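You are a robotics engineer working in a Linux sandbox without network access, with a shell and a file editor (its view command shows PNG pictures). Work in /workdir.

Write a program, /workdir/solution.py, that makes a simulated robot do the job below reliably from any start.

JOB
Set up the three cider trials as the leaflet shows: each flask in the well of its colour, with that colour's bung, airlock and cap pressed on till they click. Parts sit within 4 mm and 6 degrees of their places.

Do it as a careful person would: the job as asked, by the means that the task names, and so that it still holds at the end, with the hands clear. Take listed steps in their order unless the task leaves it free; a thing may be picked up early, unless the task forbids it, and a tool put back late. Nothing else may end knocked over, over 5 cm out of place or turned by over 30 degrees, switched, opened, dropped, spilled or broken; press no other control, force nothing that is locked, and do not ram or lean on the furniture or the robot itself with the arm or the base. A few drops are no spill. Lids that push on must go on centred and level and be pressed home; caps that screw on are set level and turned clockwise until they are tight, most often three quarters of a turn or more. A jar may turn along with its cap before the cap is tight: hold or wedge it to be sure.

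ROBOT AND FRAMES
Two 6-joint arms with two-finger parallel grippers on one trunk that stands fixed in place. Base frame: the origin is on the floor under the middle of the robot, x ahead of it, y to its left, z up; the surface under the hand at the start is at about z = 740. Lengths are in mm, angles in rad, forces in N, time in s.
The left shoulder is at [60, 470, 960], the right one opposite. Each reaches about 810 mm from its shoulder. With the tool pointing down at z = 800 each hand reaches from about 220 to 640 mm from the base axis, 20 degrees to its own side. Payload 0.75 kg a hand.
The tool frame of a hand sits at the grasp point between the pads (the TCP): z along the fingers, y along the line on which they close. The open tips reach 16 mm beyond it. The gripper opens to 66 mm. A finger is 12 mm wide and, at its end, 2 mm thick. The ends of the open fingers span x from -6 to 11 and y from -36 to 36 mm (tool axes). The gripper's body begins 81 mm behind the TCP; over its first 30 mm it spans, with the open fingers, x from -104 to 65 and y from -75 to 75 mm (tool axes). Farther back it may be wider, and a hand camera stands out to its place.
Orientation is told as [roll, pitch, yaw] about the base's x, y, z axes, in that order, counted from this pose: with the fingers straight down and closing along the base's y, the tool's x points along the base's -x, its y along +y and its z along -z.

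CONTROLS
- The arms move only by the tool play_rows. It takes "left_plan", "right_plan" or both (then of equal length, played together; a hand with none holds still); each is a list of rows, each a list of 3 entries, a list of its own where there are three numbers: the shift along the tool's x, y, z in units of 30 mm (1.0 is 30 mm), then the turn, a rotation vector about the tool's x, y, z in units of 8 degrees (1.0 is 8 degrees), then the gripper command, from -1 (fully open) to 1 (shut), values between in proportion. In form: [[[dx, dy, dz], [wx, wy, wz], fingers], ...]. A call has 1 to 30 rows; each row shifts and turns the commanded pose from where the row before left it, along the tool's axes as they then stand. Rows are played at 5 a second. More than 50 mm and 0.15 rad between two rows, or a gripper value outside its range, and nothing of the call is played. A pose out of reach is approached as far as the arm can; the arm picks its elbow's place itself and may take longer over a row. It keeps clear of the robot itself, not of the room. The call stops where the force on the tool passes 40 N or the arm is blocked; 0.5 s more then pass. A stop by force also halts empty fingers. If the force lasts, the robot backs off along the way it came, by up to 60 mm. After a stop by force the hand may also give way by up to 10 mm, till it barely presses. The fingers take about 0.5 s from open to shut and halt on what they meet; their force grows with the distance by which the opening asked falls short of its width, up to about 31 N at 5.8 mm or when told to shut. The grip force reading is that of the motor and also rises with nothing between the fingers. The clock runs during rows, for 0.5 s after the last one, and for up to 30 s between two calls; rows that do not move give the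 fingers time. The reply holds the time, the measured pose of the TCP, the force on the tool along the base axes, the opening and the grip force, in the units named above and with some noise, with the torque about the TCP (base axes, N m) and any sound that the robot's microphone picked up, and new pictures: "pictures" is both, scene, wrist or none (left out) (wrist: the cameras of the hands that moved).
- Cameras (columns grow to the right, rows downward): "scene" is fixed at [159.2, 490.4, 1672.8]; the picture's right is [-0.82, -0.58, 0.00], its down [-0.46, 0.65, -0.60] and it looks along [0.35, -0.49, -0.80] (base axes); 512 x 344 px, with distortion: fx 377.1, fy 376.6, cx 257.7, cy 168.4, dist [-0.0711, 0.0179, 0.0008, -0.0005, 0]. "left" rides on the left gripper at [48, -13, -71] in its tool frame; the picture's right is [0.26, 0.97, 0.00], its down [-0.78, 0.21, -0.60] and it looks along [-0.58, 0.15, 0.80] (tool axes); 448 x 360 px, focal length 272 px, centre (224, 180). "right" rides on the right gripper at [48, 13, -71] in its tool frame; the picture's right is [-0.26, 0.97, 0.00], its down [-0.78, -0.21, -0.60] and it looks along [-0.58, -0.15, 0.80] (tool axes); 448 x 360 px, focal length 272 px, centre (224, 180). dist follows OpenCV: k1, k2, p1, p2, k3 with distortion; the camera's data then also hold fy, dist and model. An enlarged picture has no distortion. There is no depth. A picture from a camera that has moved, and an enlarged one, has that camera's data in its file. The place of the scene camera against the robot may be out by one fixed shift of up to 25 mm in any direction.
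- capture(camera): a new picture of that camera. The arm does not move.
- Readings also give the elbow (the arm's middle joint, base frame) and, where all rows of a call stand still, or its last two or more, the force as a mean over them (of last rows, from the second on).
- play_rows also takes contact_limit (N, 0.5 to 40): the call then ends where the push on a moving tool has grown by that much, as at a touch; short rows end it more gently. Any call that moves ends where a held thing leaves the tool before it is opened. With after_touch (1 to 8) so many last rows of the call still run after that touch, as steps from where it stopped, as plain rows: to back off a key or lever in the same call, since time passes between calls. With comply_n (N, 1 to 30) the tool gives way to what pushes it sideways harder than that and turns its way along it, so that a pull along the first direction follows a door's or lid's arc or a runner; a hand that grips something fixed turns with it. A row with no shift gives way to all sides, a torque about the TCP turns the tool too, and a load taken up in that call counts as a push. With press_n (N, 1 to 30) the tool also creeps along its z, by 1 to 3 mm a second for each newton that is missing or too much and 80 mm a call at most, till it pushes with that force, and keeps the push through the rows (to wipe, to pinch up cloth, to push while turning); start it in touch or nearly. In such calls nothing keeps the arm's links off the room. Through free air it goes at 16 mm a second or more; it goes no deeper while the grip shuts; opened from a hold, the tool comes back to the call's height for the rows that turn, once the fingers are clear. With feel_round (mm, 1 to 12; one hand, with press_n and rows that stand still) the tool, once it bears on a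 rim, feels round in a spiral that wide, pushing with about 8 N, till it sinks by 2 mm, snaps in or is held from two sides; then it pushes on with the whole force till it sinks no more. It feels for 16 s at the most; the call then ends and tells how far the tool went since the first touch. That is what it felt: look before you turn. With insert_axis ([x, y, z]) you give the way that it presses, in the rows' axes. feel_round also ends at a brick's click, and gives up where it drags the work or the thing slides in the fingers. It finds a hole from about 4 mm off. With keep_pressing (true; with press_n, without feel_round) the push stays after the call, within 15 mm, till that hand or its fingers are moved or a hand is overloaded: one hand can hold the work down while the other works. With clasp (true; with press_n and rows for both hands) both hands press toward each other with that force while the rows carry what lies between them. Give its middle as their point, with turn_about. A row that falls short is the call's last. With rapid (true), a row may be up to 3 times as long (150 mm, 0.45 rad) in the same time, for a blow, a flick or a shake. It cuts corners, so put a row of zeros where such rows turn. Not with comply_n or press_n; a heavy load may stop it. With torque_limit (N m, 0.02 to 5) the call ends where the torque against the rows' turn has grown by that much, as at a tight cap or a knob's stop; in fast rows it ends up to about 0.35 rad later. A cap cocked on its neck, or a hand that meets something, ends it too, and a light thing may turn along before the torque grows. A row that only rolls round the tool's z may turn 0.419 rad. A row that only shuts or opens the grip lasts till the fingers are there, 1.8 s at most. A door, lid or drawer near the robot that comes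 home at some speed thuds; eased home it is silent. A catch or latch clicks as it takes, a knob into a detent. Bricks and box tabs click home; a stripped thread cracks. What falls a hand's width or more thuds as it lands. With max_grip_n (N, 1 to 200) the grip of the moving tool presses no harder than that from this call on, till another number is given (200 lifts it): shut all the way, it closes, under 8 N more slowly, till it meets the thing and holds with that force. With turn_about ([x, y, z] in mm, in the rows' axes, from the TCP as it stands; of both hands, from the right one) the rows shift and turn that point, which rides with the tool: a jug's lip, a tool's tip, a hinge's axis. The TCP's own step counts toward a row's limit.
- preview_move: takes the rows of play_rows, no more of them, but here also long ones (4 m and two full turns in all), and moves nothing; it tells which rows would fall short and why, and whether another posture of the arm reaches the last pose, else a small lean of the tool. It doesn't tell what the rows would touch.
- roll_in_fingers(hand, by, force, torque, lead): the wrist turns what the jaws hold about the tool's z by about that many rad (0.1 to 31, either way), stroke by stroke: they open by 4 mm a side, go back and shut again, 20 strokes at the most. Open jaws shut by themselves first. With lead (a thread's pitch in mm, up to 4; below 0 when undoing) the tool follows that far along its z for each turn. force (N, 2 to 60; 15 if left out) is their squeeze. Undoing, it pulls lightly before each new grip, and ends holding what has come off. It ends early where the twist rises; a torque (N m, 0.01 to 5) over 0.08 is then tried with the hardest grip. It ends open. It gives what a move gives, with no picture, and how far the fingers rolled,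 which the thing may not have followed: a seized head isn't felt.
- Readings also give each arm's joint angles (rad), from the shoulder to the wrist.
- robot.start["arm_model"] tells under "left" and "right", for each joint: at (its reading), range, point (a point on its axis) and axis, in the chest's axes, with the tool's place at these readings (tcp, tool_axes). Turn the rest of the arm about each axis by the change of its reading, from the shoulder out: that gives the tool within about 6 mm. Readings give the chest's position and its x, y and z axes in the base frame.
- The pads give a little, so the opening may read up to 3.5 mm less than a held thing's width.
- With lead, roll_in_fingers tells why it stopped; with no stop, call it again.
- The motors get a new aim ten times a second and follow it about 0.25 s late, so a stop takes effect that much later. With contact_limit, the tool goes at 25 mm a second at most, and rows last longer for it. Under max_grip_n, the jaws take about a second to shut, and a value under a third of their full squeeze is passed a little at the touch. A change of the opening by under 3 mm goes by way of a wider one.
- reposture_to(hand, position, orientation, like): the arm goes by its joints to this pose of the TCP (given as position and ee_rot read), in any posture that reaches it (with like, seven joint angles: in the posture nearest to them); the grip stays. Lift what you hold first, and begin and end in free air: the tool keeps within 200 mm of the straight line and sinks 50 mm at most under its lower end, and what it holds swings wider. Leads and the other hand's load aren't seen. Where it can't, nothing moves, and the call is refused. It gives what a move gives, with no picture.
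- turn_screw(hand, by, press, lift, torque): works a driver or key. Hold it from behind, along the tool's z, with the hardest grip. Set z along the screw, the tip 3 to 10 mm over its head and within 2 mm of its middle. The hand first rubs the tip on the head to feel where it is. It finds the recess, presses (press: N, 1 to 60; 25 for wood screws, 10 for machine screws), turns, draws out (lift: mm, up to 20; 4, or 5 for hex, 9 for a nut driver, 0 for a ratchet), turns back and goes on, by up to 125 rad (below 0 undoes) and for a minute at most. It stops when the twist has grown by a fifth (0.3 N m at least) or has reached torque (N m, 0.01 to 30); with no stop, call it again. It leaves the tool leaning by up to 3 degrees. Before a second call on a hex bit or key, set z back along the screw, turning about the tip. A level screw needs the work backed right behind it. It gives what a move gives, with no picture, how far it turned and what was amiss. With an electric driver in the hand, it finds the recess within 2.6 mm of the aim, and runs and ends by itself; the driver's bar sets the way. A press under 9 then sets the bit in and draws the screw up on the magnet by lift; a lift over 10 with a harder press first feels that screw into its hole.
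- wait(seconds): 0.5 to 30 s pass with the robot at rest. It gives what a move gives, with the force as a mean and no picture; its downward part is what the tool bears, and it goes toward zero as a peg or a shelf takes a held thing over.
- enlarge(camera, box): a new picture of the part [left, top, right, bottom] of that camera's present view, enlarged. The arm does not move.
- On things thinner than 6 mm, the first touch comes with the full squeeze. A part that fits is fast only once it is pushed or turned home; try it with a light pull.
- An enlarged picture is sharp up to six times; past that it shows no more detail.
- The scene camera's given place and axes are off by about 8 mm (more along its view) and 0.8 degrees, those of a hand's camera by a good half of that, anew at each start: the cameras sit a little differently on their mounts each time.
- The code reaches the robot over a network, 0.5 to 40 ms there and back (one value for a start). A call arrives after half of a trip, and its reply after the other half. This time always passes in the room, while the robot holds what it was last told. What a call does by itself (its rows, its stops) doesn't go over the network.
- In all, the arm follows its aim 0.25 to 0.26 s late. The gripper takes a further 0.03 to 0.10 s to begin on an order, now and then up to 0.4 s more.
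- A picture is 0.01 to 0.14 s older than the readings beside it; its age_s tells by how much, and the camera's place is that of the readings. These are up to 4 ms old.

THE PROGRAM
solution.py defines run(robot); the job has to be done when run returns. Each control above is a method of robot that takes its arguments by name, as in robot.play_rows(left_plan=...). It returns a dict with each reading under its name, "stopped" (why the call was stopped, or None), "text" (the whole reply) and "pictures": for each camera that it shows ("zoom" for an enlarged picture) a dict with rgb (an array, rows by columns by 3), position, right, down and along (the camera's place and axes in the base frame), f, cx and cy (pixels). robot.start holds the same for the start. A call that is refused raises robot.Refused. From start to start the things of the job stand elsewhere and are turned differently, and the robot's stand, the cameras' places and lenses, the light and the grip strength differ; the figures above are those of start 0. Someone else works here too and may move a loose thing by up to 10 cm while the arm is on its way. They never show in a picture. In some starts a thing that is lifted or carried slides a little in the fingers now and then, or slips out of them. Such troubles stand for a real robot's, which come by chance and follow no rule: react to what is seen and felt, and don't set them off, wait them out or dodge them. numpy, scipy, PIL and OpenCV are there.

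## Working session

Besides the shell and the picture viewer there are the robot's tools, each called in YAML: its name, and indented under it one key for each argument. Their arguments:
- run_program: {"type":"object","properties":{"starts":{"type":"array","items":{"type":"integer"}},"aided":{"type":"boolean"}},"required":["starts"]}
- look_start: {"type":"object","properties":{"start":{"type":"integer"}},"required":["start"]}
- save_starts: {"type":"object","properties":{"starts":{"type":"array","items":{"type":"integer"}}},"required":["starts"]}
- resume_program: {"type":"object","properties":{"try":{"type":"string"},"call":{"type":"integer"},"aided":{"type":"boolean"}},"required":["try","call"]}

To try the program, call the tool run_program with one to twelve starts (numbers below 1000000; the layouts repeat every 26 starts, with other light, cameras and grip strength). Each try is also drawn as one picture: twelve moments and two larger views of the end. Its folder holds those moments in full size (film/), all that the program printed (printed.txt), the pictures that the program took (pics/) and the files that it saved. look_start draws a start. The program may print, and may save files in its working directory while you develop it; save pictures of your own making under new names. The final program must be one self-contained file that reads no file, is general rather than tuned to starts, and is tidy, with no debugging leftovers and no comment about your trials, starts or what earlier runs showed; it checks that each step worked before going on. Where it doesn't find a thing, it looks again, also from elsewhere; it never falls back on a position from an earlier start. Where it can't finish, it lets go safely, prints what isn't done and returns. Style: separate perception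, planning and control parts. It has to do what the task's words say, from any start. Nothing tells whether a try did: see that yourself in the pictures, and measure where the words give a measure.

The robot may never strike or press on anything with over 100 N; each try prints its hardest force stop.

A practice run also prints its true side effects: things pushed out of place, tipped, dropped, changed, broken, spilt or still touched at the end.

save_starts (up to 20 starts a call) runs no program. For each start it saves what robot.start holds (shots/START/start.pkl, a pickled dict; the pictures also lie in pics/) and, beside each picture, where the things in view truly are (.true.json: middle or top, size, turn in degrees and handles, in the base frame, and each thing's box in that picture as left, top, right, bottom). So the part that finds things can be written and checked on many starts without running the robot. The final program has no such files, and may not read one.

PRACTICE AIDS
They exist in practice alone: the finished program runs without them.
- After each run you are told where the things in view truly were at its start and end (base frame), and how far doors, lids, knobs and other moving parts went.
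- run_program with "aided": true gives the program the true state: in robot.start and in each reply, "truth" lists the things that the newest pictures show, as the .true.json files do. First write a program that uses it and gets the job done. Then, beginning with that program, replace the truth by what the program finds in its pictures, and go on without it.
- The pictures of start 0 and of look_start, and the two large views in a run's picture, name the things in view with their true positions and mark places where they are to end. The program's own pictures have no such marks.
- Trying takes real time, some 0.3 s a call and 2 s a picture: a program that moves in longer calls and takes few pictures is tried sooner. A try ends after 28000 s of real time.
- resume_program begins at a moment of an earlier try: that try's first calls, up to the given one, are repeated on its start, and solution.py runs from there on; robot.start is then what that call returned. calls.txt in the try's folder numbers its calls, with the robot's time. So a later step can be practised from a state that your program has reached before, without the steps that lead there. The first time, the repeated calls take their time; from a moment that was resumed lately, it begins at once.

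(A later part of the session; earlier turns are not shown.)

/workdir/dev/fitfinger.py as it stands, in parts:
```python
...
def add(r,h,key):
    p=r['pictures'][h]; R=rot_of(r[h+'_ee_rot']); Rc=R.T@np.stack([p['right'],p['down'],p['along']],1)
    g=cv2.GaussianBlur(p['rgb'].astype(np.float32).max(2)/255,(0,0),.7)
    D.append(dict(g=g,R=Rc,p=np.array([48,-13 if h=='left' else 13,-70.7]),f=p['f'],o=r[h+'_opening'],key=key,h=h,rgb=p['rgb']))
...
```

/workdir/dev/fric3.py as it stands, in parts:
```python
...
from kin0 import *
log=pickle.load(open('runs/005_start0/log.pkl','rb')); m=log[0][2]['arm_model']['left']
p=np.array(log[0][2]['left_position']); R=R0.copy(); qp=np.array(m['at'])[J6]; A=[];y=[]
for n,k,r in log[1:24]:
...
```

```bash
mkdir -p /workdir/src; cd /workdir/src; cat > a_geometry.py <<'EOF'
"""Sets up the three cider trials: flasks into their wells, then bungs, airlocks and caps.

The parts of this file, in order:
  geometry    poses, convex solids, the shapes of the things and of the hand, arm kinematics
  perception  outlines found in the hand cameras' pictures, and a filter that estimates from
              them where the things are and how far the arms' readings are off
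  planning    grasps, places to set a thing down, viewpoints and collision-free paths
  control     arm moves with friction fed forward, grips and presses
  job         the leaflet's steps, each one checked before the next

Lengths are in mm, angles in rad, forces in N. A pose is a 4 x 4 matrix.
"""
import itertools
from dataclasses import dataclass, field

import cv2
import numpy as np
from scipy import ndimage
from scipy.spatial import ConvexHull
from scipy.spatial.transform import Rotation

# ======================================================================================
# Geometry
# ======================================================================================

DEG = np.pi / 180
UP = np.array([0.0, 0.0, 1.0])
TABLE = 740.0
TABLE_AREA = ((190.0, 860.0), (-720.0, 720.0))
HANDS = ("left", "right")
SIDE = {"left": 1, "right": -1}
COLOURS = ("green", "red", "blue")
FINGERS_DOWN = np.diag([-1.0, 1.0, -1.0])
FULL_OPENING = 66.0


def other(hand):
    return HANDS[1 - HANDS.index(hand)]


def norm(vector):
    return float(np.linalg.norm(vector))


def rotation(vector):
    return cv2.Rodrigues(np.asarray(vector, float))[0]


def rotation_vector(matrix):
    return Rotation.from_matrix(matrix[:3, :3]).as_rotvec()


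def turn_x(angle):
    c, s = np.cos(angle), np.sin(angle)
    return np.array([[1, 0, 0], [0, c, -s], [0, s, c]])


def turn_y(angle):
    c, s = np.cos(angle), np.sin(angle)
    return np.array([[c, 0, s], [0, 1, 0], [-s, 0, c]])


def turn_z(angle):
    c, s = np.cos(angle), np.sin(angle)
    return np.array([[c, -s, 0], [s, c, 0], [0, 0, 1]])


def make_pose(position, axes=np.eye(3)):
    pose = np.eye(4)
    pose[:3, :3], pose[:3, 3] = axes, position
    return pose


def inverse(pose):
    return make_pose(-pose[:3, :3].T @ pose[:3, 3], pose[:3, :3].T)


def transform(pose, points):
    return points @ pose[:3, :3].T + pose[:3, 3]


def shifted(pose, shift):
    return make_pose(pose[:3, 3] + shift, pose[:3, :3])


def blend(start, end, share):
    turn = rotation(share * rotation_vector(end @ inverse(start)))
    return make_pose(start[:3, 3] + share * (end[:3, 3] - start[:3, 3]), turn @ start[:3, :3])


def angle_between(a, b):
    return float(np.arctan2(norm(np.cross(a, b)), a @ b))


def shortest_turn(a, b):
    """The rotation that takes direction a to direction b."""
    axis = np.cross(a, b)
    return rotation(axis / max(norm(axis), 1e-9) * angle_between(a, b))


def leaning(azimuth, tilt):
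    """Tool axes with the fingers leaning from straight down towards the azimuth."""
    return turn_z(azimuth) @ turn_y(-tilt) @ FINGERS_DOWN


def lying(azimuth):
    """Axes of a thing on its side: z level towards the azimuth, y up."""
    along = np.array([np.cos(azimuth), np.sin(azimuth), 0.0])
    return np.stack([np.cross(UP, along), UP, along], axis=1)


def azimuth_of(vector):
    return float(np.arctan2(vector[1], vector[0]))


def circle(radius, z, count):
    angles = np.linspace(0, 2 * np.pi, count, endpoint=False)
    return np.stack([radius * np.cos(angles), radius * np.sin(angles), np.full(count, z)], axis=1)


def revolved(profile, count=16):
    return np.vstack([circle(radius, z, count) for radius, z in profile])


def box(xs, ys, zs):
    return np.array(list(itertools.product(xs, ys, zs)), float)


class Solid:
    """A convex body, given by its corners."""

    def __init__(self, corners, planes=None):
        if planes is None:
            planes = np.unique(ConvexHull(corners).equations.round(5), axis=0)
        self.corners, self.planes = corners, planes
        self.centre = corners.mean(axis=0)
        self.radius = np.linalg.norm(corners - self.centre, axis=1).max()

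    def at(self, pose):
        normals = self.planes[:, :3] @ pose[:3, :3].T
        offsets = self.planes[:, 3] - normals @ pose[:3, 3]
        return Solid(transform(pose, self.corners), np.column_stack([normals, offsets]))

    def distance(self, points):
        return (points @ self.planes[:, :3].T + self.planes[:, 3]).max(axis=1)

    def hides(self, eye, points, margin):
        """Which lines of sight pass through the body grown by the margin."""
        start = self.planes[:, :3] @ eye + self.planes[:, 3] - margin
        slope = (points - eye) @ self.planes[:, :3].T
        crossing = -start / np.where(np.abs(slope) < 1e-9, 1e-9, slope)
        enter = np.where(slope < 0, crossing, 0).max(axis=1)
        leave = np.where(slope >= 0, crossing, 1).min(axis=1)
        return np.maximum(enter, 0) < np.minimum(leave, 1)

    def surface(self, spacing):
        """Points spread over the faces, about the given distance apart."""
        points = [self.corners]
        for a, b, c in self.corners[ConvexHull(self.corners).simplices]:
            steps = int(np.ceil(max(norm(a - b), norm(b - c), norm(c - a)) / spacing * 2))
            points += [[a + (b - a) * i / steps + (c - a) * j / steps]
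                       for i in range(steps + 1) for j in range(steps + 1 - i)]
        points = np.vstack(points)
        _, first = np.unique(np.round(points / spacing), axis=0, return_index=True)
        return points[np.union1d(first, np.arange(len(self.corners)))]


class Shape:
    """A kind of thing, with z along its axis from its foot: its body and its coloured parts."""

    def __init__(self, body, marks=(), height=0.0, width=0.0, mass=0.0):
        self.body = [Solid(corners) for corners in body]
        self.marks = list(marks)
        self.height, self.width, self.mass = height, width, mass
        self.skin = np.vstack([solid.surface(12) for solid in self.body] or [np.zeros((1, 3))])


PLUG, HEAD = [(10.5, 0), (12.4, 6), (12.4, 15)], [(17, 15), (17, 28), (16, 29)]
STEM, COLLAR = [(3, 0), (3.8, 4), (3.8, 14)], [(7.8, 14), (7.8, 30)]
CUP = [(8, 30), (16, 34.5), (16, 76)]
LID = [(19.5, 0), (19.5, 14.5), (18.5, 16)]
BELLY, NECK = [(40, 0), (40, 80), (18, 98)], [(18, 98), (18, 130)]
BAND_RADIUS, BAND_HEIGHTS = 40.2, (35.0, 60.0)
RING_RADII = (44.3, 50.4)
BLOCK = box((-26, 26), (-10, 10), (-85, 85))
RACK_HEIGHT, RACK_REACH, WELL_DEPTH = 32.5, 58.0, 26.5

SHAPES = {
    "flask": Shape([revolved(BELLY), revolved(NECK)],
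                   [revolved([(BAND_RADIUS, z) for z in BAND_HEIGHTS], 36)], 130, 36, 0.4),
    "bung": Shape([revolved(PLUG), revolved(HEAD)],
                  [revolved(PLUG, 36), revolved(HEAD, 36)], 29, 34, 0.02),
    "airlock": Shape([revolved(STEM), revolved(COLLAR), revolved(CUP)],
                     [revolved(STEM, 24), revolved(COLLAR, 24)], 76, 32, 0.02),
    "cap": Shape([revolved(LID)], [revolved(LID, 36)], 16, 39, 0.01),
    "well": Shape([], [circle(RING_RADII[1], 0, 36)]),
    "stand": Shape([BLOCK], [BLOCK]),
}
STACK = ("flask", "bung", "airlock", "cap")
REST_HEIGHT = {"flask": 0, "bung": 0, "airlock": 16, "cap": 0, "well": RACK_HEIGHT, "stand": 10}
LYING_KINDS = ("airlock", "stand")

# The hand in its tool frame. A finger is given from its pad outwards, along +y.
TIP_Z, TIP_X = 14.7, (-0.3, 9.1)
FINGER_END = np.array([(x, y, TIP_Z) for x in TIP_X for y in (-0.35, 2.6)]
                      + [(-12.6, 2.6, -24), (20.5, 2.6, -24), (-12.6, 17.3, -24), (17.5, 17.3, -24)])
FINGER_ROOT = np.vstack([FINGER_END[4:], box((-29, 31), (3, 28), (-50, -58)),
                         box((-24, 24), (3, 26), (-80,))])
FINGER = [Solid(FINGER_END), Solid(FINGER_ROOT)]
HAND_BODY = [Solid(corners) for corners in (
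    box((-25, 25), (-75, 75), (-102, -80)),
    box((-28, 28), (-26, 26), (-225, -102)),
    np.vstack([box((-104, -70), (-25, 25), (-135, -104)), box((-60, -25), (-25, 25), (-146, -120))]),
    np.vstack([box((44, 68), (-27, 27), (-82,)), box((56,), (-27, 27), (-94, -70)),
               box((25,), (-10, 10), (-98, -88))]))]
FINGER_SKIN = np.vstack([FINGER[0].surface(6), FINGER[1].surface(14)])
BODY_SKIN = np.vstack([solid.surface(16) for solid in HAND_BODY])
FOREARM_RADIUS = 38.0


def finger_frames(opening):
    """The frames of the two fingers in the tool frame; the second one is mirrored."""
    return [make_pose([0, side * opening / 2, 0], np.diag([1.0, side, 1.0])) for side in (1, -1)]


def hand_solids(tool, opening):
    fingers = [solid.at(tool @ frame) for frame in finger_frames(opening) for solid in FINGER]
    return fingers + [solid.at(tool) for solid in HAND_BODY]


def hand_skin(opening):
    return np.vstack([transform(frame, FINGER_SKIN) for frame in finger_frames(opening)] + [BODY_SKIN])


class Kinematics:
    """One arm. Joints: waist, shoulder, elbow, forearm roll, wrist pitch, wrist roll."""

    TOOL_AXES = np.array([[0.0, 0, 1], [0, 1, 0], [-1, 0, 0]])
    JOINTS = [0, 1, 3, 4, 5, 6]
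    LEAST_WRIST_BEND = 0.22
    LEAST_ELBOW_BEND = 0.24

    def __init__(self, model, chest):
        points = np.array(model["point"]) + chest
        self.shoulder = points[1]
        upper_arm = points[3] - points[1]
        self.upper, self.fore = norm(upper_arm), norm(points[5] - points[3])
        self.hand = norm(np.array(model["tcp"]) + chest - points[5])
        mirror = np.sign(model["axis"][0][2])
        self.signs = np.array([mirror, 1, 1, mirror, 1, mirror])
        waist, shoulder = self.from_reading(model["at"])[:2]
        self.crank = np.arctan2(upper_arm @ turn_z(waist)[:, 0], upper_arm[2]) - shoulder
        ranges = np.sort(np.array(model["range"])[self.JOINTS] * self.signs[:, None], axis=1)
        self.low, self.high = ranges[:, 0] + 0.1, ranges[:, 1] - 0.1
        self.low[2], self.low[4] = self.crank + self.LEAST_ELBOW_BEND, self.LEAST_WRIST_BEND

    def from_reading(self, angles):
        return np.array(angles)[self.JOINTS] * self.signs

    def links(self, q):
        """The elbow, the wrist, the forearm's axes and the tool's pose."""
        waist = turn_z(q[0])
        elbow = self.shoulder + waist @ turn_y(q[1] + self.crank)[:, 2] * self.upper
        forearm = waist @ turn_y(q[1] + q[2] - np.pi / 2)
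        wrist = elbow + forearm[:, 0] * self.fore
        axes = forearm @ turn_x(q[3]) @ turn_y(q[4]) @ turn_x(q[5]) @ self.TOOL_AXES
        return elbow, wrist, forearm, make_pose(wrist + axes[:, 2] * self.hand, axes)

    def forward(self, q):
        return self.links(q)[3]

    def solve(self, tool):
        """Joint angles with the elbow up and the wrist bent down, or None if too far."""
        to_wrist = tool[:3, 3] - tool[:3, 2] * self.hand - self.shoulder
        span = norm(to_wrist)
        if not 100 < span < self.upper + self.fore:
            return None
        bend = np.arccos((span ** 2 - self.upper ** 2 - self.fore ** 2) / (2 * self.upper * self.fore))
        lift = np.arctan2(self.fore * np.sin(bend), self.upper + self.fore * np.cos(bend))
        waist, elbow = azimuth_of(to_wrist), bend + self.crank
        shoulder = np.arccos(to_wrist[2] / span) - lift - self.crank
        m = (turn_z(waist) @ turn_y(shoulder + elbow - np.pi / 2)).T @ tool[:3, :3] @ self.TOOL_AXES.T
        return np.array([waist, shoulder, elbow, np.arctan2(m[1, 0], -m[2, 0]),
                         np.arccos(np.clip(m[0, 0], -1, 1)), np.arctan2(m[0, 1], m[0, 2])])

    def reachable(self, tool):
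        """Joint angles that keep clear of the joints' ends and of singular postures, or None."""
        q = self.solve(tool)
        return q if q is not None and np.all((q >= self.low) & (q <= self.high)) else None

    def gravity(self, q, load):
        """Rough torques (N m) of the arm's weight and of a load (kg) about the joints."""
        elbow, wrist, forearm, tool = self.links(q)
        masses = [(0.8, (self.shoulder + elbow) / 2), (0.7, (elbow + wrist) / 2),
                  (0.8, tool[:3, 3] - 120 * tool[:3, 2]), (load, tool[:3, 3])]
        joints = [(forearm[:, 1], self.shoulder, 0), (forearm[:, 1], elbow, 1),
                  (forearm[:, 0], wrist, 2), (forearm @ turn_x(q[3])[:, 1], wrist, 2)]
        torques = np.zeros(6)
        for j, (axis, pivot, first) in enumerate(joints, start=1):
            lever = sum(mass * (centre - pivot) for mass, centre in masses[first:])
            torques[j] = 9.81e-3 * (lever[0] * axis[1] - lever[1] * axis[0])
        return torques

    def forearm_solid(self, q):
        elbow, _, forearm, _ = self.links(q)
        sides = (-FOREARM_RADIUS, FOREARM_RADIUS)
        return Solid(transform(make_pose(elbow, forearm), box((-40, self.fore), sides, sides)))


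EOF
cat > b_perception.py <<'EOF'
# ======================================================================================
# Perception
# ======================================================================================

class Picture:
    """A hand camera's picture, sorted into colours, with the arm's state when it was taken."""

    def __init__(self, hand, data, state, gains=1.0):
        self.hand, self.state, self.rgb = hand, state, data["rgb"]
        self.focal, self.centre = data["f"], np.array([data["cx"], data["cy"]])
        self.size = np.array(self.rgb.shape[1::-1])
        smooth = cv2.GaussianBlur((self.rgb * (gains / np.float32(255))).astype(np.float32), (0, 0), 0.6)
        hue, saturation, self.value = cv2.split(cv2.cvtColor(smooth, cv2.COLOR_RGB2HSV))
        r, g, b = cv2.split(smooth)
        lit = self.value > 0.1
        self.masks = {"red": lit & ((hue < 13) | (hue > 340)) & (saturation > 0.38),
                      "green": lit & (hue > 80) & (hue < 165) & (saturation > 0.22),
                      "blue": lit & (hue > 200) & (hue < 245) & (saturation > 0.36),
                      "wood": lit & (hue > 18) & (hue < 44) & (saturation > 0.26)}
        self.masks = {colour: mask.astype(np.uint8) for colour, mask in self.masks.items()}
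        self.strength = {"red": r - 2 * g + b, "green": 2 * g - r - b,
                         "blue": b - (r + g) / 2, "wood": r - b}

    def project(self, camera, points):
        local = (points - camera[:3, 3]) @ camera[:3, :3]
        return self.centre + self.focal * local[..., :2] / np.maximum(local[..., 2:], 1.0)

    def rays(self, camera, pixels):
        flat = (np.atleast_2d(pixels) - self.centre) / self.focal
        return np.column_stack([flat, np.ones(len(flat))]) @ camera[:3, :3].T

    def on_plane(self, camera, pixel, z):
        """Where the pixel's ray meets the level plane, or None."""
        ray = self.rays(camera, pixel)[0]
        length = (z - camera[2, 3]) / min(ray[2], -1e-6)
        return camera[:3, 3] + ray * length if 0 < length < 1200 else None

    def contains(self, pixels, border=3):
        return np.all((pixels > border) & (pixels < self.size - border), axis=-1)


def sample(image, pixels):
    return ndimage.map_coordinates(image, [pixels[..., 1] - 0.5, pixels[..., 0] - 0.5],
                                   order=1, mode="nearest", output=np.float32)


def white_balance(images):
    """Gains that make the table grey."""
    pixels = np.vstack([image[::4, ::4].reshape(-1, 3) for image in images]).astype(np.float32)
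    top = pixels.max(axis=1)
    grey = np.median(pixels[(np.ptp(pixels, axis=1) < 0.25 * top) & (top > 80) & (top < 245)], axis=0)
    return np.nan_to_num(grey.mean() / grey, nan=1.0)


def find_edges(mask, strength, pixels, normals, reach):
    """How far along each outward normal the mask ends, and whether it does so within reach."""
    steps = np.arange(-reach - 2, reach + 2.01, 0.5)
    lines = pixels[:, None] + normals[:, None] * steps[None, :, None]
    inside = sample(mask, lines) > 0.5
    leaves = (inside[:, :-1] & ~inside[:, 1:])[:, 4:-4]
    nearest = np.where(leaves, np.abs(steps[4:-5] + 0.25), np.inf).argmin(axis=1) + 4
    window = nearest[:, None] + np.arange(-4, 5)
    fall = np.take_along_axis(-np.diff(sample(strength, lines), axis=1), window, axis=1)
    weight = np.maximum(fall, 0) ** 2 + 1e-9
    return (weight * (steps[window] + 0.25)).sum(axis=1) / weight.sum(axis=1), leaves.any(axis=1)


def polygon_normals(polygon):
    """Outward normals of a convex polygon's sides."""
    sides = np.roll(polygon, -1, axis=0) - polygon
    normals = np.column_stack([sides[:, 1], -sides[:, 0]])
    normals /= np.linalg.norm(normals, axis=1, keepdims=True) + 1e-9
    return normals * np.sign((normals * (polygon - polygon.mean(axis=0))).sum())


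def hull_order(pixels):
    return cv2.convexHull(pixels.astype(np.float32), returnPoints=False)[:, 0]


def covered(hull_pixels, pixels, margin):
    """Which pixels lie within the margin of the convex hull of the others."""
    polygon = hull_pixels[hull_order(hull_pixels)]
    normals = polygon_normals(polygon)
    return (pixels @ normals.T - (polygon * normals).sum(axis=1)).max(axis=1) < margin


def silhouette(sections, project):
    """Points on the outline of a union of convex sections, with its normals in the picture."""
    images = [project(section) for section in sections]
    all_points, all_normals = [], []
    for section, image in zip(sections, images):
        order = hull_order(image)
        corners, polygon = section[order], image[order]
        lengths = np.linalg.norm(np.roll(polygon, -1, axis=0) - polygon, axis=1) + 1e-9
        run = np.concatenate([[0], np.cumsum(lengths)])
        stations = np.linspace(0, run[-1], int(np.clip(run[-1] / 2, 16, 64)), endpoint=False)
        side = np.searchsorted(run, stations, "right") - 1
        share = ((stations - run[side]) / lengths[side])[:, None]
        points = corners[side] * (1 - share) + np.roll(corners, -1, axis=0)[side] * share
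        free = np.ones(len(points), bool)
        for neighbour in images:
            if neighbour is not image:
                free &= ~covered(neighbour, project(points), 0.7)
        all_points.append(points[free])
        all_normals.append(polygon_normals(polygon)[side][free])
    return np.vstack(all_points), np.vstack(all_normals)


def ring_outline(project):
    """Both edges of a well's painted ring."""
    inner, outer = (circle(radius, 0, 40) for radius in RING_RADII)
    normals = [polygon_normals(project(edge)) for edge in (inner, outer)]
    normals = [n + np.roll(n, 1, axis=0) for n in normals]
    normals = np.vstack([-normals[0], normals[1]])
    return np.vstack([inner, outer]), normals / (np.linalg.norm(normals, axis=1, keepdims=True) + 1e-9)


def band_outline(project, eye):
    """The edges of that side of a flask's label which faces the eye."""
    half = np.arccos(min(BAND_RADIUS / max(norm(eye[:2]), 1.0), 0.99))
    low, high = BAND_HEIGHTS

    def on_band(angle, z):
        angle, z = np.broadcast_arrays(azimuth_of(eye) + angle, z)
        return np.column_stack([BAND_RADIUS * np.cos(angle), BAND_RADIUS * np.sin(angle), z])

    arc, post = np.linspace(-0.85, 0.85, 24) * half, np.linspace(low + 3, high - 3, 7)
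    edges = [(on_band(arc, z), on_band(arc + 0.02, z), on_band(arc, (low + high) / 2)) for z in (low, high)]
    edges += [(on_band(a, post), on_band(a, post + 1), on_band(a * 0.7, post)) for a in (-half, half)]
    points, ahead, inward = (np.vstack(part) for part in zip(*edges))
    along = project(ahead) - project(points)
    normals = np.column_stack([along[:, 1], -along[:, 0]]) / (np.linalg.norm(along, axis=1)[:, None] + 1e-9)
    return points, normals * np.sign((normals * (project(points) - project(inward))).sum(axis=1))[:, None]


@dataclass
class Scene:
    """What can keep a thing's outline from being seen: solids, and parts of its own colour."""
    solids: list
    same_colour: list = field(default_factory=list)


def outline(kind, pose, picture, camera, scene):
    """The outline of a thing's coloured parts: local points, normals, and which are in sight."""
    def project(local):
        return picture.project(camera, transform(pose, local))

    eye = transform(inverse(pose), camera[:3, 3])
    if kind == "well":
        points, normals = ring_outline(project)
    elif kind == "flask":
        points, normals = band_outline(project, eye)
    else:
        points, normals = silhouette(SHAPES[kind].marks, project)
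    pixels, placed = project(points), transform(pose, points)
    in_sight = picture.contains(pixels) & ((placed - camera[:3, 3]) @ camera[:3, 2] > 20)
    if kind == "airlock":
        in_sight &= ~SHAPES[kind].body[-1].hides(eye, points, 0.3)
    ray = placed.mean(axis=0) - camera[:3, 3]
    spread = np.linalg.norm(points - points.mean(axis=0), axis=1).max()
    for solid in scene.solids:
        towards = solid.centre - camera[:3, 3]
        if norm(towards - ray * np.clip(towards @ ray / (ray @ ray), 0, 1)) < solid.radius + spread + 2:
            in_sight &= ~solid.hides(camera[:3, 3], placed, 0.5)
    for mark in scene.same_colour:
        if np.all((mark - camera[:3, 3]) @ camera[:3, 2] > 20):
            in_sight &= ~covered(picture.project(camera, mark), pixels, 2.0)
    return points, normals, in_sight


def nudged(pose, change):
    """The pose shifted in its parent's frame and tipped about its own x and y."""
    return make_pose(pose[:3, 3] + change[:3], pose[:3, :3] @ rotation([change[3], change[4], 0]))


@dataclass
class Sighting:
    """A shape fitted to a picture, with the edges that bear it out."""
    kind: str
    colour: str
    pose: np.ndarray
    points: np.ndarray
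    normals: np.ndarray
    edges: np.ndarray
    scale: float
    in_sight: float
    match: float

    @property
    def score(self):
        return self.match + 0.25 * self.in_sight


def fit_outline(kind, colour, guess, spread, reach, picture, camera, scene):
    """Moves the guess, within about its spread, till its outline lies on the picture's edges."""
    middle = transform(guess, SHAPES[kind].marks[-1].mean(axis=0))
    depth = (middle - camera[:3, 3]) @ camera[:3, 2]
    if depth < 40:
        return None
    scale = picture.focal / depth
    mask = picture.masks[colour]
    if kind in ("flask", "stand"):
        mask = cv2.morphologyEx(mask, cv2.MORPH_CLOSE, np.ones((int(2 * scale) * 2 + 3,) * 2, np.uint8))
    tolerance = max(1.3, (1.6 if kind in ("flask", "stand") else 0.9) * scale)
    reaches = np.geomspace(max(reach * scale, 2 * tolerance), 1.5 * tolerance, 6)
    change = np.zeros(5)
    for step, span in enumerate([*reaches, tolerance]):
        pose = nudged(guess, change)
        points, normals, in_sight = outline(kind, pose, picture, camera, scene)
        if in_sight.sum() < 8:
            return None
        points, normals = points[in_sight], normals[in_sight]
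        pixels = picture.project(camera, transform(pose, points))
        offsets, found = find_edges(mask, picture.strength[colour], pixels, normals, span)
        if found.sum() < 8:
            return None
        if step == len(reaches):
            break
        slopes = np.column_stack([
            ((picture.project(camera, transform(nudged(guess, change + d), points)) - pixels)
             * normals).sum(axis=1) / d.sum() for d in np.diag([0.1, 0.1, 0.1, 1e-3, 1e-3])])
        weights = found / (1 + (offsets / (0.5 * span)) ** 2) * 24 / len(points) / (0.2 * span) ** 2
        normal = slopes.T @ (slopes * weights[:, None]) + np.diag(spread ** -2.0)
        change += np.linalg.solve(normal, slopes.T @ (weights * offsets) - change / spread ** 2)
    found &= np.abs(offsets) < tolerance
    edges = pixels + normals * offsets[:, None]
    return Sighting(kind, colour, pose, points[found], normals[found], edges[found],
                    scale, float(in_sight.mean()), float(found.mean()))


def top_has_hole(sighting, picture, camera):
    """Whether the middle of a round part's top is darker than the rest of it; None if unclear."""
    height = SHAPES[sighting.kind].height
    if angle_between(sighting.pose[:3, 2], camera[:3, 3] - sighting.pose[:3, 3]) > 68 * DEG:
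        return None
    middle, rim = (sample(picture.value, picture.project(camera, transform(sighting.pose, ring)))
                   for ring in (revolved([(1, height), (3, height)]), circle(11, height, 16)))
    return bool(np.percentile(middle, 25) < 0.8 * np.median(rim))


def resting_pose(kind, position, azimuth=0.0):
    axes = lying(azimuth) if kind in LYING_KINDS else np.eye(3)
    return make_pose([position[0], position[1], TABLE + REST_HEIGHT[kind]], axes)


def resting_spread(kind, across, height, tilt):
    return np.array([across, across, height, tilt, 0.5 if kind in LYING_KINDS else tilt])


def on_table(position):
    return all(low < value < high for value, (low, high) in zip(position, TABLE_AREA))


def template_guesses(kind, mask, picture, camera):
    """Places where the mask, seen from above, looks most like a well's ring or like the stand."""
    cell = 3.0
    xs, ys = (np.arange(low, high, cell) for low, high in TABLE_AREA)
    z = TABLE + REST_HEIGHT[kind] + (7 if kind == "stand" else 0)
    grid = np.stack(np.meshgrid(xs, ys, [z], indexing="ij"), axis=-1)[:, :, 0]
    pixels = picture.project(camera, grid)
    above = sample(mask, pixels) * picture.contains(pixels)
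    u, v = np.mgrid[-36:37, -36:37] * cell
    guesses = []
    for azimuth in np.arange(0, np.pi, 10 * DEG) if kind == "stand" else [0.0]:
        if kind == "stand":
            c, s = np.cos(azimuth), np.sin(azimuth)
            beyond = np.maximum(np.abs(u * c + v * s) - 85, np.abs(v * c - u * s) - 26)
        else:
            beyond = np.abs(np.hypot(u, v) - np.mean(RING_RADII)) - 4
        core, surround = beyond < 0, (beyond > 6) & (beyond < 18)
        response = cv2.filter2D(above, -1, (core / core.sum() - surround / surround.sum()).astype(np.float32))
        i, j = np.unravel_index(response.argmax(), response.shape)
        guesses.append((response[i, j], resting_pose(kind, (xs[i], ys[j]), azimuth)))
    strength, pose = max(guesses, key=lambda guess: guess[0])
    return [pose] if strength > (0.5 if kind == "stand" else 0.15) else []


def blob_guesses(kind, mask, picture, camera):
    """Poses on the table in which a thing of this kind could explain a patch of the mask."""
    middle = {"flask": np.mean(BAND_HEIGHTS), "bung": 22, "airlock": 16, "cap": 11}[kind]
    least, most = {"flask": (200, 4000), "bung": (350, 3000), "airlock": (70, 2500), "cap": (350, 3000)}[kind]
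    if kind == "flask":
        mask = cv2.morphologyEx(mask, cv2.MORPH_CLOSE, np.ones((5, 5), np.uint8))
    count, labels, stats, centroids = cv2.connectedComponentsWithStats(mask)
    guesses = []
    for label in np.nonzero(stats[1:, cv2.CC_STAT_AREA] >= 20)[0] + 1:
        spot = picture.on_plane(camera, centroids[label] + 0.5, TABLE + middle)
        if spot is None or not on_table(spot):
            continue
        scale = picture.focal / ((spot - camera[:3, 3]) @ camera[:3, 2])
        area = stats[label, cv2.CC_STAT_AREA] / scale ** 2
        if not least < area < most:
            continue
        if kind == "flask":
            away = turn_z(azimuth_of(spot - camera[:3, 3]))
            guesses += [resting_pose(kind, spot + away @ [28, side, 0]) for side in (0, -15, 15)]
            continue
        depth = cv2.distanceTransform((labels == label).astype(np.uint8), cv2.DIST_L2, 5) / scale
        for _ in range(3):
            row, column = np.unravel_index(depth.argmax(), depth.shape)
            spot = picture.on_plane(camera, [column + 0.5, row + 0.5], TABLE + middle)
            if spot is None or depth.max() < (3 if kind == "airlock" else 9):
                break
            if kind != "airlock":
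                guesses.append(resting_pose(kind, spot))
            elif depth.max() < 13:
                guesses += [resting_pose(kind, spot - 21 * lying(azimuth)[:, 2], azimuth)
                            for azimuth in np.arange(8) * np.pi / 4]
            cv2.circle(depth, (int(column), int(row)), int(max(24, 1.6 * depth.max()) * scale), 0, -1)
    return guesses


def finger_edges(darkest, picture, mount, reach):
    """Outline points of the open fingertips in the tool frame, their normals and their edges."""
    points, normals = [], []
    for frame in finger_frames(picture.state.opening):
        tip, tip_normals = silhouette([transform(frame, FINGER_END)], lambda p: picture.project(mount, p))
        near_end = tip[:, 2] > -14
        points.append(tip[near_end])
        normals.append(tip_normals[near_end])
    points, normals = np.vstack(points), np.vstack(normals)
    pixels = picture.project(mount, points)
    level = cv2.threshold((darkest * 255).clip(0, 255).astype(np.uint8), 0, 255, cv2.THRESH_OTSU)[0] / 255
    offsets, found = find_edges((darkest < level).astype(np.uint8), -darkest, pixels, normals, reach)
    found &= picture.contains(pixels)
    return points[found], normals[found], (pixels + normals * offsets[:, None])[found]


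EOF
cat > c_world.py <<'EOF'
class Filter:
    """An iterated Kalman filter over blocks of numbers."""

    def __init__(self):
        self.x, self.cov = np.zeros(0), np.zeros((0, 0))

    def add(self, spread):
        block = np.arange(len(self.x), len(self.x) + len(spread))
        self.x = np.pad(self.x, (0, len(spread)))
        self.cov = np.pad(self.cov, (0, len(spread)))
        self.fade(block, 0.0, spread)
        return block

    def fade(self, block, keep, spread):
        """Keeps that share of what is known of a block and lets the rest start anew."""
        self.x[block] *= keep
        self.cov[block] *= keep
        self.cov[:, block] *= keep
        self.cov[block, block] += (1 - keep ** 2) * np.square(spread)

    def slopes(self, function, active, x):
        value = function(x)
        columns = []
        for index in active:
            moved = x.copy()
            moved[index] += 1e-4
            columns.append((function(moved) - value) / 1e-4)
        return value, np.column_stack(columns)

    def derive(self, block, function, active, spread):
        """Makes a block a function of the active numbers, plus fresh noise."""
        value, slopes = self.slopes(function, active, self.x)
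        step = np.eye(len(self.x))
        step[block] = 0
        step[np.ix_(block, active)] = slopes
        self.x[block] = value
        self.cov = step @ self.cov @ step.T
        self.cov[block, block] += np.square(spread)

    def update(self, residuals, active, gate=np.inf):
        """Takes in whitened residuals unless they contradict what is known by more than the gate."""
        prior = self.cov[np.ix_(active, active)]
        weight = np.linalg.inv(prior)
        change, x = np.zeros(len(active)), self.x.copy()
        for _ in range(3):
            value, slopes = self.slopes(residuals, active, x)
            posterior = np.linalg.inv(weight + slopes.T @ slopes)
            change = posterior @ slopes.T @ (slopes @ change - value)
            x[active] = self.x[active] + change
        if change @ weight @ change > gate:
            return False
        gain = self.cov[:, active] @ weight
        self.x += gain @ change
        self.cov += gain @ (posterior - prior) @ gain.T
        self.cov = (self.cov + self.cov.T) / 2
        return True


@dataclass
class ArmState:
    """What an arm's motors read, and the mass that it carries."""
    q: np.ndarray
    opening: float
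    torques: np.ndarray


class ArmModel:
    """Where a hand and its camera truly are, given the readings and the filter's numbers."""

    DRIFT = np.array([1.3, 1.3, 1.3, 0.25 * DEG, 0.25 * DEG, 0.25 * DEG])

    def __init__(self, kinematics, mount, estimate):
        self.kinematics, self.nominal_mount, self.estimate = kinematics, mount, estimate
        self.offsets = estimate.add(np.array([0.6, 0.6, 0.8, 2.5, 2.5, 2.5]) * DEG)
        self.flex = estimate.add([1e-5, 0.002, 0.002, 0.012, 0.012, 1e-5])
        self.drift = estimate.add(self.DRIFT)
        self.fingers = estimate.add([1.0, 1.0, 1.0])
        self.mounting = estimate.add([4, 4, 4, 0.4 * DEG, 0.4 * DEG, 0.4 * DEG])
        self.numbers = np.arange(self.offsets[0], self.mounting[-1] + 1)
        self.state = None

    def take(self, state):
        """Takes a new reading; the part of the error that no joint explains fades with travel."""
        if self.state is not None:
            travel = np.abs(state.q - self.state.q).sum() / 1.2
            travel += np.abs(state.torques - self.state.torques).sum() / 8
            self.estimate.fade(self.drift, np.exp(-travel), self.DRIFT)
        self.state = state

    def tool(self, x=None, state=None):
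        x, state = self.estimate.x if x is None else x, state or self.state
        pose = self.kinematics.forward(state.q + x[self.offsets] + x[self.flex] * state.torques)
        drift = x[self.drift]
        return make_pose(transform(pose, x[self.fingers]) + drift[:3], rotation(drift[3:]) @ pose[:3, :3])

    def mount(self, x=None):
        change = (self.estimate.x if x is None else x)[self.mounting]
        return make_pose(self.nominal_mount[:3, 3] + change[:3], rotation(change[3:]) @ self.nominal_mount[:3, :3])

    def camera(self, x=None, state=None):
        return self.tool(x, state) @ self.mount(x)

    def reading_for(self, tool, load):
        """The joint readings with which the hand will truly be at the pose, or None."""
        x = self.estimate.x
        axes = rotation(-x[self.drift][3:]) @ tool[:3, :3]
        q = self.kinematics.solve(make_pose(tool[:3, 3] - x[self.drift][:3] - axes @ x[self.fingers], axes))
        return None if q is None else q - x[self.offsets] - x[self.flex] * self.kinematics.gravity(q, load)


@dataclass(eq=False)
class Thing:
    """A thing of the job. Its place is None (unknown), "table", "stack" or the hand that holds it."""
    kind: str
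    colour: str
    numbers: np.ndarray
    base: np.ndarray = None
    place: str = None
    clicked: bool = False

    @property
    def shape(self):
        return SHAPES[self.kind]

    def __str__(self):
        return f"{self.colour} {self.kind}"


class World:
    """All that is known of the arms and the things, kept up to date from the pictures."""

    SEAT = {"flask": -WELL_DEPTH, "bung": 115.0, "airlock": 15.0, "cap": 66.0}

    def __init__(self, start):
        self.estimate = Filter()
        self.arms, self.gains = {}, dict.fromkeys(HANDS, 1.0)
        for hand in HANDS:
            kinematics = Kinematics(start["arm_model"][hand], np.array(start["chest position"]))
            data = start["pictures"][hand]
            axes = Rotation.from_matrix(np.column_stack([data["right"], data["down"], data["along"]]))
            mount = inverse(read_pose(start, hand)) @ make_pose(data["position"], axes.as_matrix())
            self.arms[hand] = ArmModel(kinematics, mount, self.estimate)
        names = [(kind, colour) for kind in ("well",) + STACK for colour in COLOURS] + [("stand", "wood")]
        self.things = {name: Thing(*name, self.estimate.add(np.ones(5))) for name in names}
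        self.leaflet = None

    # ---- where things are

    def known(self, *kinds):
        return [t for t in self.things.values() if t.place and (not kinds or t.kind in kinds)]

    def held_by(self, hand):
        return next((t for t in self.things.values() if t.place == hand), None)

    def load(self, hand):
        held = self.held_by(hand)
        return held.shape.mass if held else 0.0

    def support(self, thing):
        """The thing on which this one is to sit."""
        return self.things[(("well",) + STACK)[STACK.index(thing.kind)], thing.colour]

    def local_pose(self, thing, x=None):
        return nudged(thing.base, (self.estimate.x if x is None else x)[thing.numbers])

    def pose(self, thing, x=None):
        local = self.local_pose(thing, x)
        return self.arms[thing.place].tool(x) @ local if thing.place in HANDS else local

    def numbers(self, thing):
        arm = self.arms[thing.place].numbers if thing.place in HANDS else []
        return np.concatenate([thing.numbers, arm]).astype(int)

    def seat(self, thing):
        """The pose of the thing when it is home; what is not yet stacked is taken as upright."""
        below = self.support(thing)
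        under = self.pose(below) if below.kind == "well" or below.place == "stack" else self.seat(below)
        return make_pose(transform(under, UP * self.SEAT[thing.kind]), under[:3, :3])

    def solids_of(self, thing, pose=None):
        pose = self.pose(thing) if pose is None else pose
        return [solid.at(pose) for solid in thing.shape.body]

    def rack(self):
        wells = [self.pose(well)[:3, 3] for well in self.known("well")]
        if len(wells) < 2:
            return []
        axes = turn_z(azimuth_of(wells[-1] - wells[-2]))
        sides = (-RACK_REACH, RACK_REACH)
        around = box(sides, sides, (-RACK_HEIGHT, -1.5)) @ axes.T
        return [Solid(np.vstack([well * [1, 1, 0] + (TABLE + RACK_HEIGHT) * UP + around for well in wells]))]

    def furniture(self):
        return self.rack() + ([self.leaflet] if self.leaflet else [])

    def arm_solids(self, hand):
        arm = self.arms[hand]
        return hand_solids(arm.tool(), arm.state.opening) + [arm.kinematics.forearm_solid(arm.state.q)]

    def scene_for(self, thing, hands=HANDS):
        """What may hide the thing; of the hands, only the given ones are counted."""
        solids = self.furniture() + [solid for hand in hands for solid in self.arm_solids(hand)]
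        marks = []
        for neighbour in self.known():
            if neighbour is not thing:
                solids += self.solids_of(neighbour)
                if neighbour.colour == thing.colour and neighbour.kind not in ("well", "flask"):
                    marks += [transform(self.pose(neighbour), mark) for mark in neighbour.shape.marks]
        return Scene(solids, marks)

    # ---- changes of place

    def put(self, thing, place, base, spread):
        thing.place, thing.base = place, base
        self.estimate.fade(thing.numbers, 0.0, spread)

    def carry_over(self, thing, place, base, source, active, spread):
        """Gives the thing a new place whose uncertainty follows that of the source pose."""
        before = source(self.estimate.x)

        def change(x):
            after = source(x)
            tip = base[:3, :3].T @ rotation_vector(after @ inverse(before))
            return np.concatenate([after[:3, 3] - before[:3, 3], tip[:2]])

        self.estimate.derive(thing.numbers, change, active, spread)
        thing.place, thing.base = place, base

    # ---- pictures

    def calibrate_camera(self, pictures):
        """Finds a camera's place on its hand from the fingers, which stay dark in all its pictures."""
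        picture, arm = pictures[0], self.arms[pictures[0].hand]
        darkest = np.max([p.value for p in pictures], axis=0)
        before = self.estimate.x.copy(), self.estimate.cov.copy()
        for reach in (40, 30, 20, 12, 8, 5, 3, 2):
            points, normals, edges = finger_edges(darkest, picture, arm.mount(), reach)
            self.estimate.x, self.estimate.cov = before[0].copy(), before[1].copy()
            self.estimate.update(
                lambda x: ((picture.project(arm.mount(x), points) - edges) * normals).sum(axis=1) / (0.3 * reach),
                arm.mounting)

    def fuse(self, thing, sighting, picture, gate):
        """Takes a sighting into the filter. An outline's errors are far from independent."""
        arm, count = self.arms[picture.hand], len(sighting.points)
        noise = np.hypot(0.5, 0.25 * sighting.scale) * np.sqrt(max(count / 12, 1))
        swelling = np.hypot(0.4, 0.25 * sighting.scale)
        common = 1 - 1 / np.sqrt(1 + count * (swelling / noise) ** 2)
        turn = self.pose(thing)[:3, :3].T @ sighting.pose[:3, :3]
        points = sighting.points @ (shortest_turn(turn[:, 2], UP) @ turn).T

        def residuals(x):
            pixels = picture.project(arm.camera(x, picture.state), transform(self.pose(thing, x), points))
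            off = ((pixels - sighting.edges) * sighting.normals).sum(axis=1)
            return (off - common * off.mean()) / noise

        return self.estimate.update(residuals, np.union1d(arm.numbers, self.numbers(thing)), gate)

    def spread_in(self, thing, picture):
        """How far the thing may be from where the picture's camera expects it."""
        arm, pose = self.arms[picture.hand], self.pose(thing)
        camera = arm.camera(state=picture.state)

        def change(x):
            seen = camera @ inverse(arm.camera(x, picture.state)) @ self.pose(thing, x)
            return np.concatenate([seen[:3, 3] - pose[:3, 3], rotation_vector(inverse(pose) @ seen)[:2]])

        active = np.union1d(arm.numbers, self.numbers(thing))
        slopes = self.estimate.slopes(change, active, self.estimate.x)[1]
        return np.sqrt(np.diag(slopes @ self.estimate.cov[np.ix_(active, active)] @ slopes.T))

    def track(self, thing, picture, hands=HANDS):
        """Looks for a thing where it should be: True if seen, False if missing, None if out of sight."""
        camera, pose = self.arms[picture.hand].camera(state=picture.state), self.pose(thing)
        scene = self.scene_for(thing, hands)
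        expected = outline(thing.kind, pose, picture, camera, scene)[2].mean()
        if expected < 0.3:
            return None
        spread = 1.5 * self.spread_in(thing, picture) + [1, 1, 1, 0.01, 0.01]
        reach = np.clip(2 * spread[:3].max(), 4, 20)
        sighting = fit_outline(thing.kind, thing.colour, pose, spread, reach, picture, camera, scene)
        if sighting and sighting.match > 0.7 and sighting.in_sight > 0.25:
            if self.fuse(thing, sighting, picture, gate=40):
                return True
        return False if expected > 0.6 else None

    def fits_in(self, thing, pose):
        """Whether a thing could lie there without cutting into anything else."""
        if thing.kind == "well":
            return on_table(pose[:3, 3])
        skin = transform(pose, thing.shape.skin)
        solids = self.furniture() + [solid for neighbour in self.known() if neighbour is not thing
                                     for solid in self.solids_of(neighbour)]
        return on_table(pose[:3, 3]) and all(solid.distance(skin).min() > -7 for solid in solids)

    def detect(self, thing, picture, hands=HANDS):
        """The best sighting of the thing anywhere on the table, or None."""
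        camera, scene = self.arms[picture.hand].camera(state=picture.state), self.scene_for(thing, hands)
        mask = picture.masks[thing.colour].copy()
        for mark in scene.same_colour + (
                [solid.corners for solid in self.rack()] if thing.kind == "stand" else []):
            if np.all((mark - camera[:3, 3]) @ camera[:3, 2] > 20):
                corners = picture.project(camera, mark)
                cv2.fillConvexPoly(mask, corners[hull_order(corners)].astype(np.int32), 0)
        guesses = template_guesses if thing.kind in ("well", "stand") else blob_guesses
        calibrated = bool(self.known("well"))
        spread = resting_spread(thing.kind, 20, 4 if calibrated else 12, (1.5 if calibrated else 4) * DEG)
        reach = {"flask": 20, "stand": 14, "airlock": 7}.get(thing.kind, 10)
        sightings = []
        for guess in guesses(thing.kind, mask, picture, camera):
            sighting = fit_outline(thing.kind, thing.colour, guess, spread, reach, picture, camera, scene)
            if not sighting or sighting.match < 0.78 or sighting.in_sight < 0.55:
                continue
            if abs(sighting.pose[2, 3] - guess[2, 3]) > 3 * spread[2] or not self.fits_in(thing, sighting.pose):
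                continue
            if thing.kind in ("bung", "cap") and top_has_hole(sighting, picture, camera) is (thing.kind == "cap"):
                continue
            sightings.append(sighting)
        return max(sightings, key=lambda s: s.score, default=None)

    def discover(self, thing, sighting, picture):
        """Takes a thing as resting on the table where it was sighted."""
        pose = resting_pose(thing.kind, sighting.pose[:3, 3], azimuth_of(sighting.pose[:3, 2]))
        tilt = 2 * DEG if thing.kind == "airlock" else 0.2 * DEG
        self.put(thing, "table", pose, resting_spread(thing.kind, 30, 1.0 if thing.kind == "airlock" else 0.4, tilt))
        if not self.fuse(thing, sighting, picture, gate=40):
            thing.place = None
        return thing.place is not None

    def observe(self, picture, things=None, hands=HANDS):
        """Updates what the picture shows; tells for each thing if it was seen, missing or out of sight."""
        things = list(self.things.values()) if things is None else things
        result = {thing: self.track(thing, picture, hands) if thing.place else None for thing in things}
        for thing in things:
            loose = thing.place == "table" and thing.kind != "well"
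            if thing.place is None or (loose and result[thing] is False):
                sighting = self.detect(thing, picture, hands)
                if sighting:
                    result[thing] = self.discover(thing, sighting, picture)
        return result


def read_pose(reply, hand):
    axes = Rotation.from_euler("xyz", reply[f"{hand}_ee_rot"]).as_matrix() @ FINGERS_DOWN
    return make_pose(reply[f"{hand}_position"], axes)


EOF
cat > e_control.py <<'EOF'
# ======================================================================================
# Control
# ======================================================================================

class Arm:
    """Moves one arm. The command runs ahead of the joints by their sag and their friction."""

    SAG = np.array([0, 3.6, 1.5, 28, 5.9, 0]) * 1e-3
    FRICTION = np.array([3.5, 13, 6.9, 1.4, 1.0, 5.5]) * 1e-3

    def __init__(self, robots, hand):
        self.robots, self.world, self.hand = robots, robots.world, hand
        self.model = self.world.arms[hand]
        self.kinematics = self.model.kinematics
        self.lag = np.zeros(6)
        self.fingers = -1.0

    def take(self, reply):
        q = self.kinematics.solve(read_pose(reply, self.hand))
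        rough = self.kinematics.from_reading(reply[f"{self.hand}_joint angles"])
        if q is None or np.abs(q - rough).max() > 0.03:
            q = rough
        torques = self.kinematics.gravity(q, self.world.load(self.hand))
        self.model.take(ArmState(q, reply[f"{self.hand}_opening"], torques))
        self.force = np.array(reply[f"{self.hand}_force"])

    @property
    def q(self):
        return self.model.state.q

    @property
    def opening(self):
        return self.model.state.opening

    def command(self, q, lag):
        sag = self.SAG * self.kinematics.gravity(q, self.world.load(self.hand))
        return self.kinematics.forward(q - sag + lag)

    def row(self, shift=np.zeros(3), turn=np.zeros(3)):
        return [(shift / 30).tolist(), (turn / (8 * DEG)).tolist(), self.fingers]

    def rows_through(self, path):
        """Rows that take the joints through the path, and the lag that they will end with."""
        q, lag, rows = self.q, self.lag, []
        before = self.command(q, lag)
        for point in path:
            lag = np.clip(lag + (point - q) * 8, -self.FRICTION, self.FRICTION)
            q, after = point, self.command(point, lag)
            step = inverse(before) @ after
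            parts = int(max(norm(step[:3, 3]) / 48, norm(rotation_vector(step)) / 0.145)) + 1
            for part in range(parts):
                piece = inverse(blend(before, after, part / parts)) @ blend(before, after, (part + 1) / parts)
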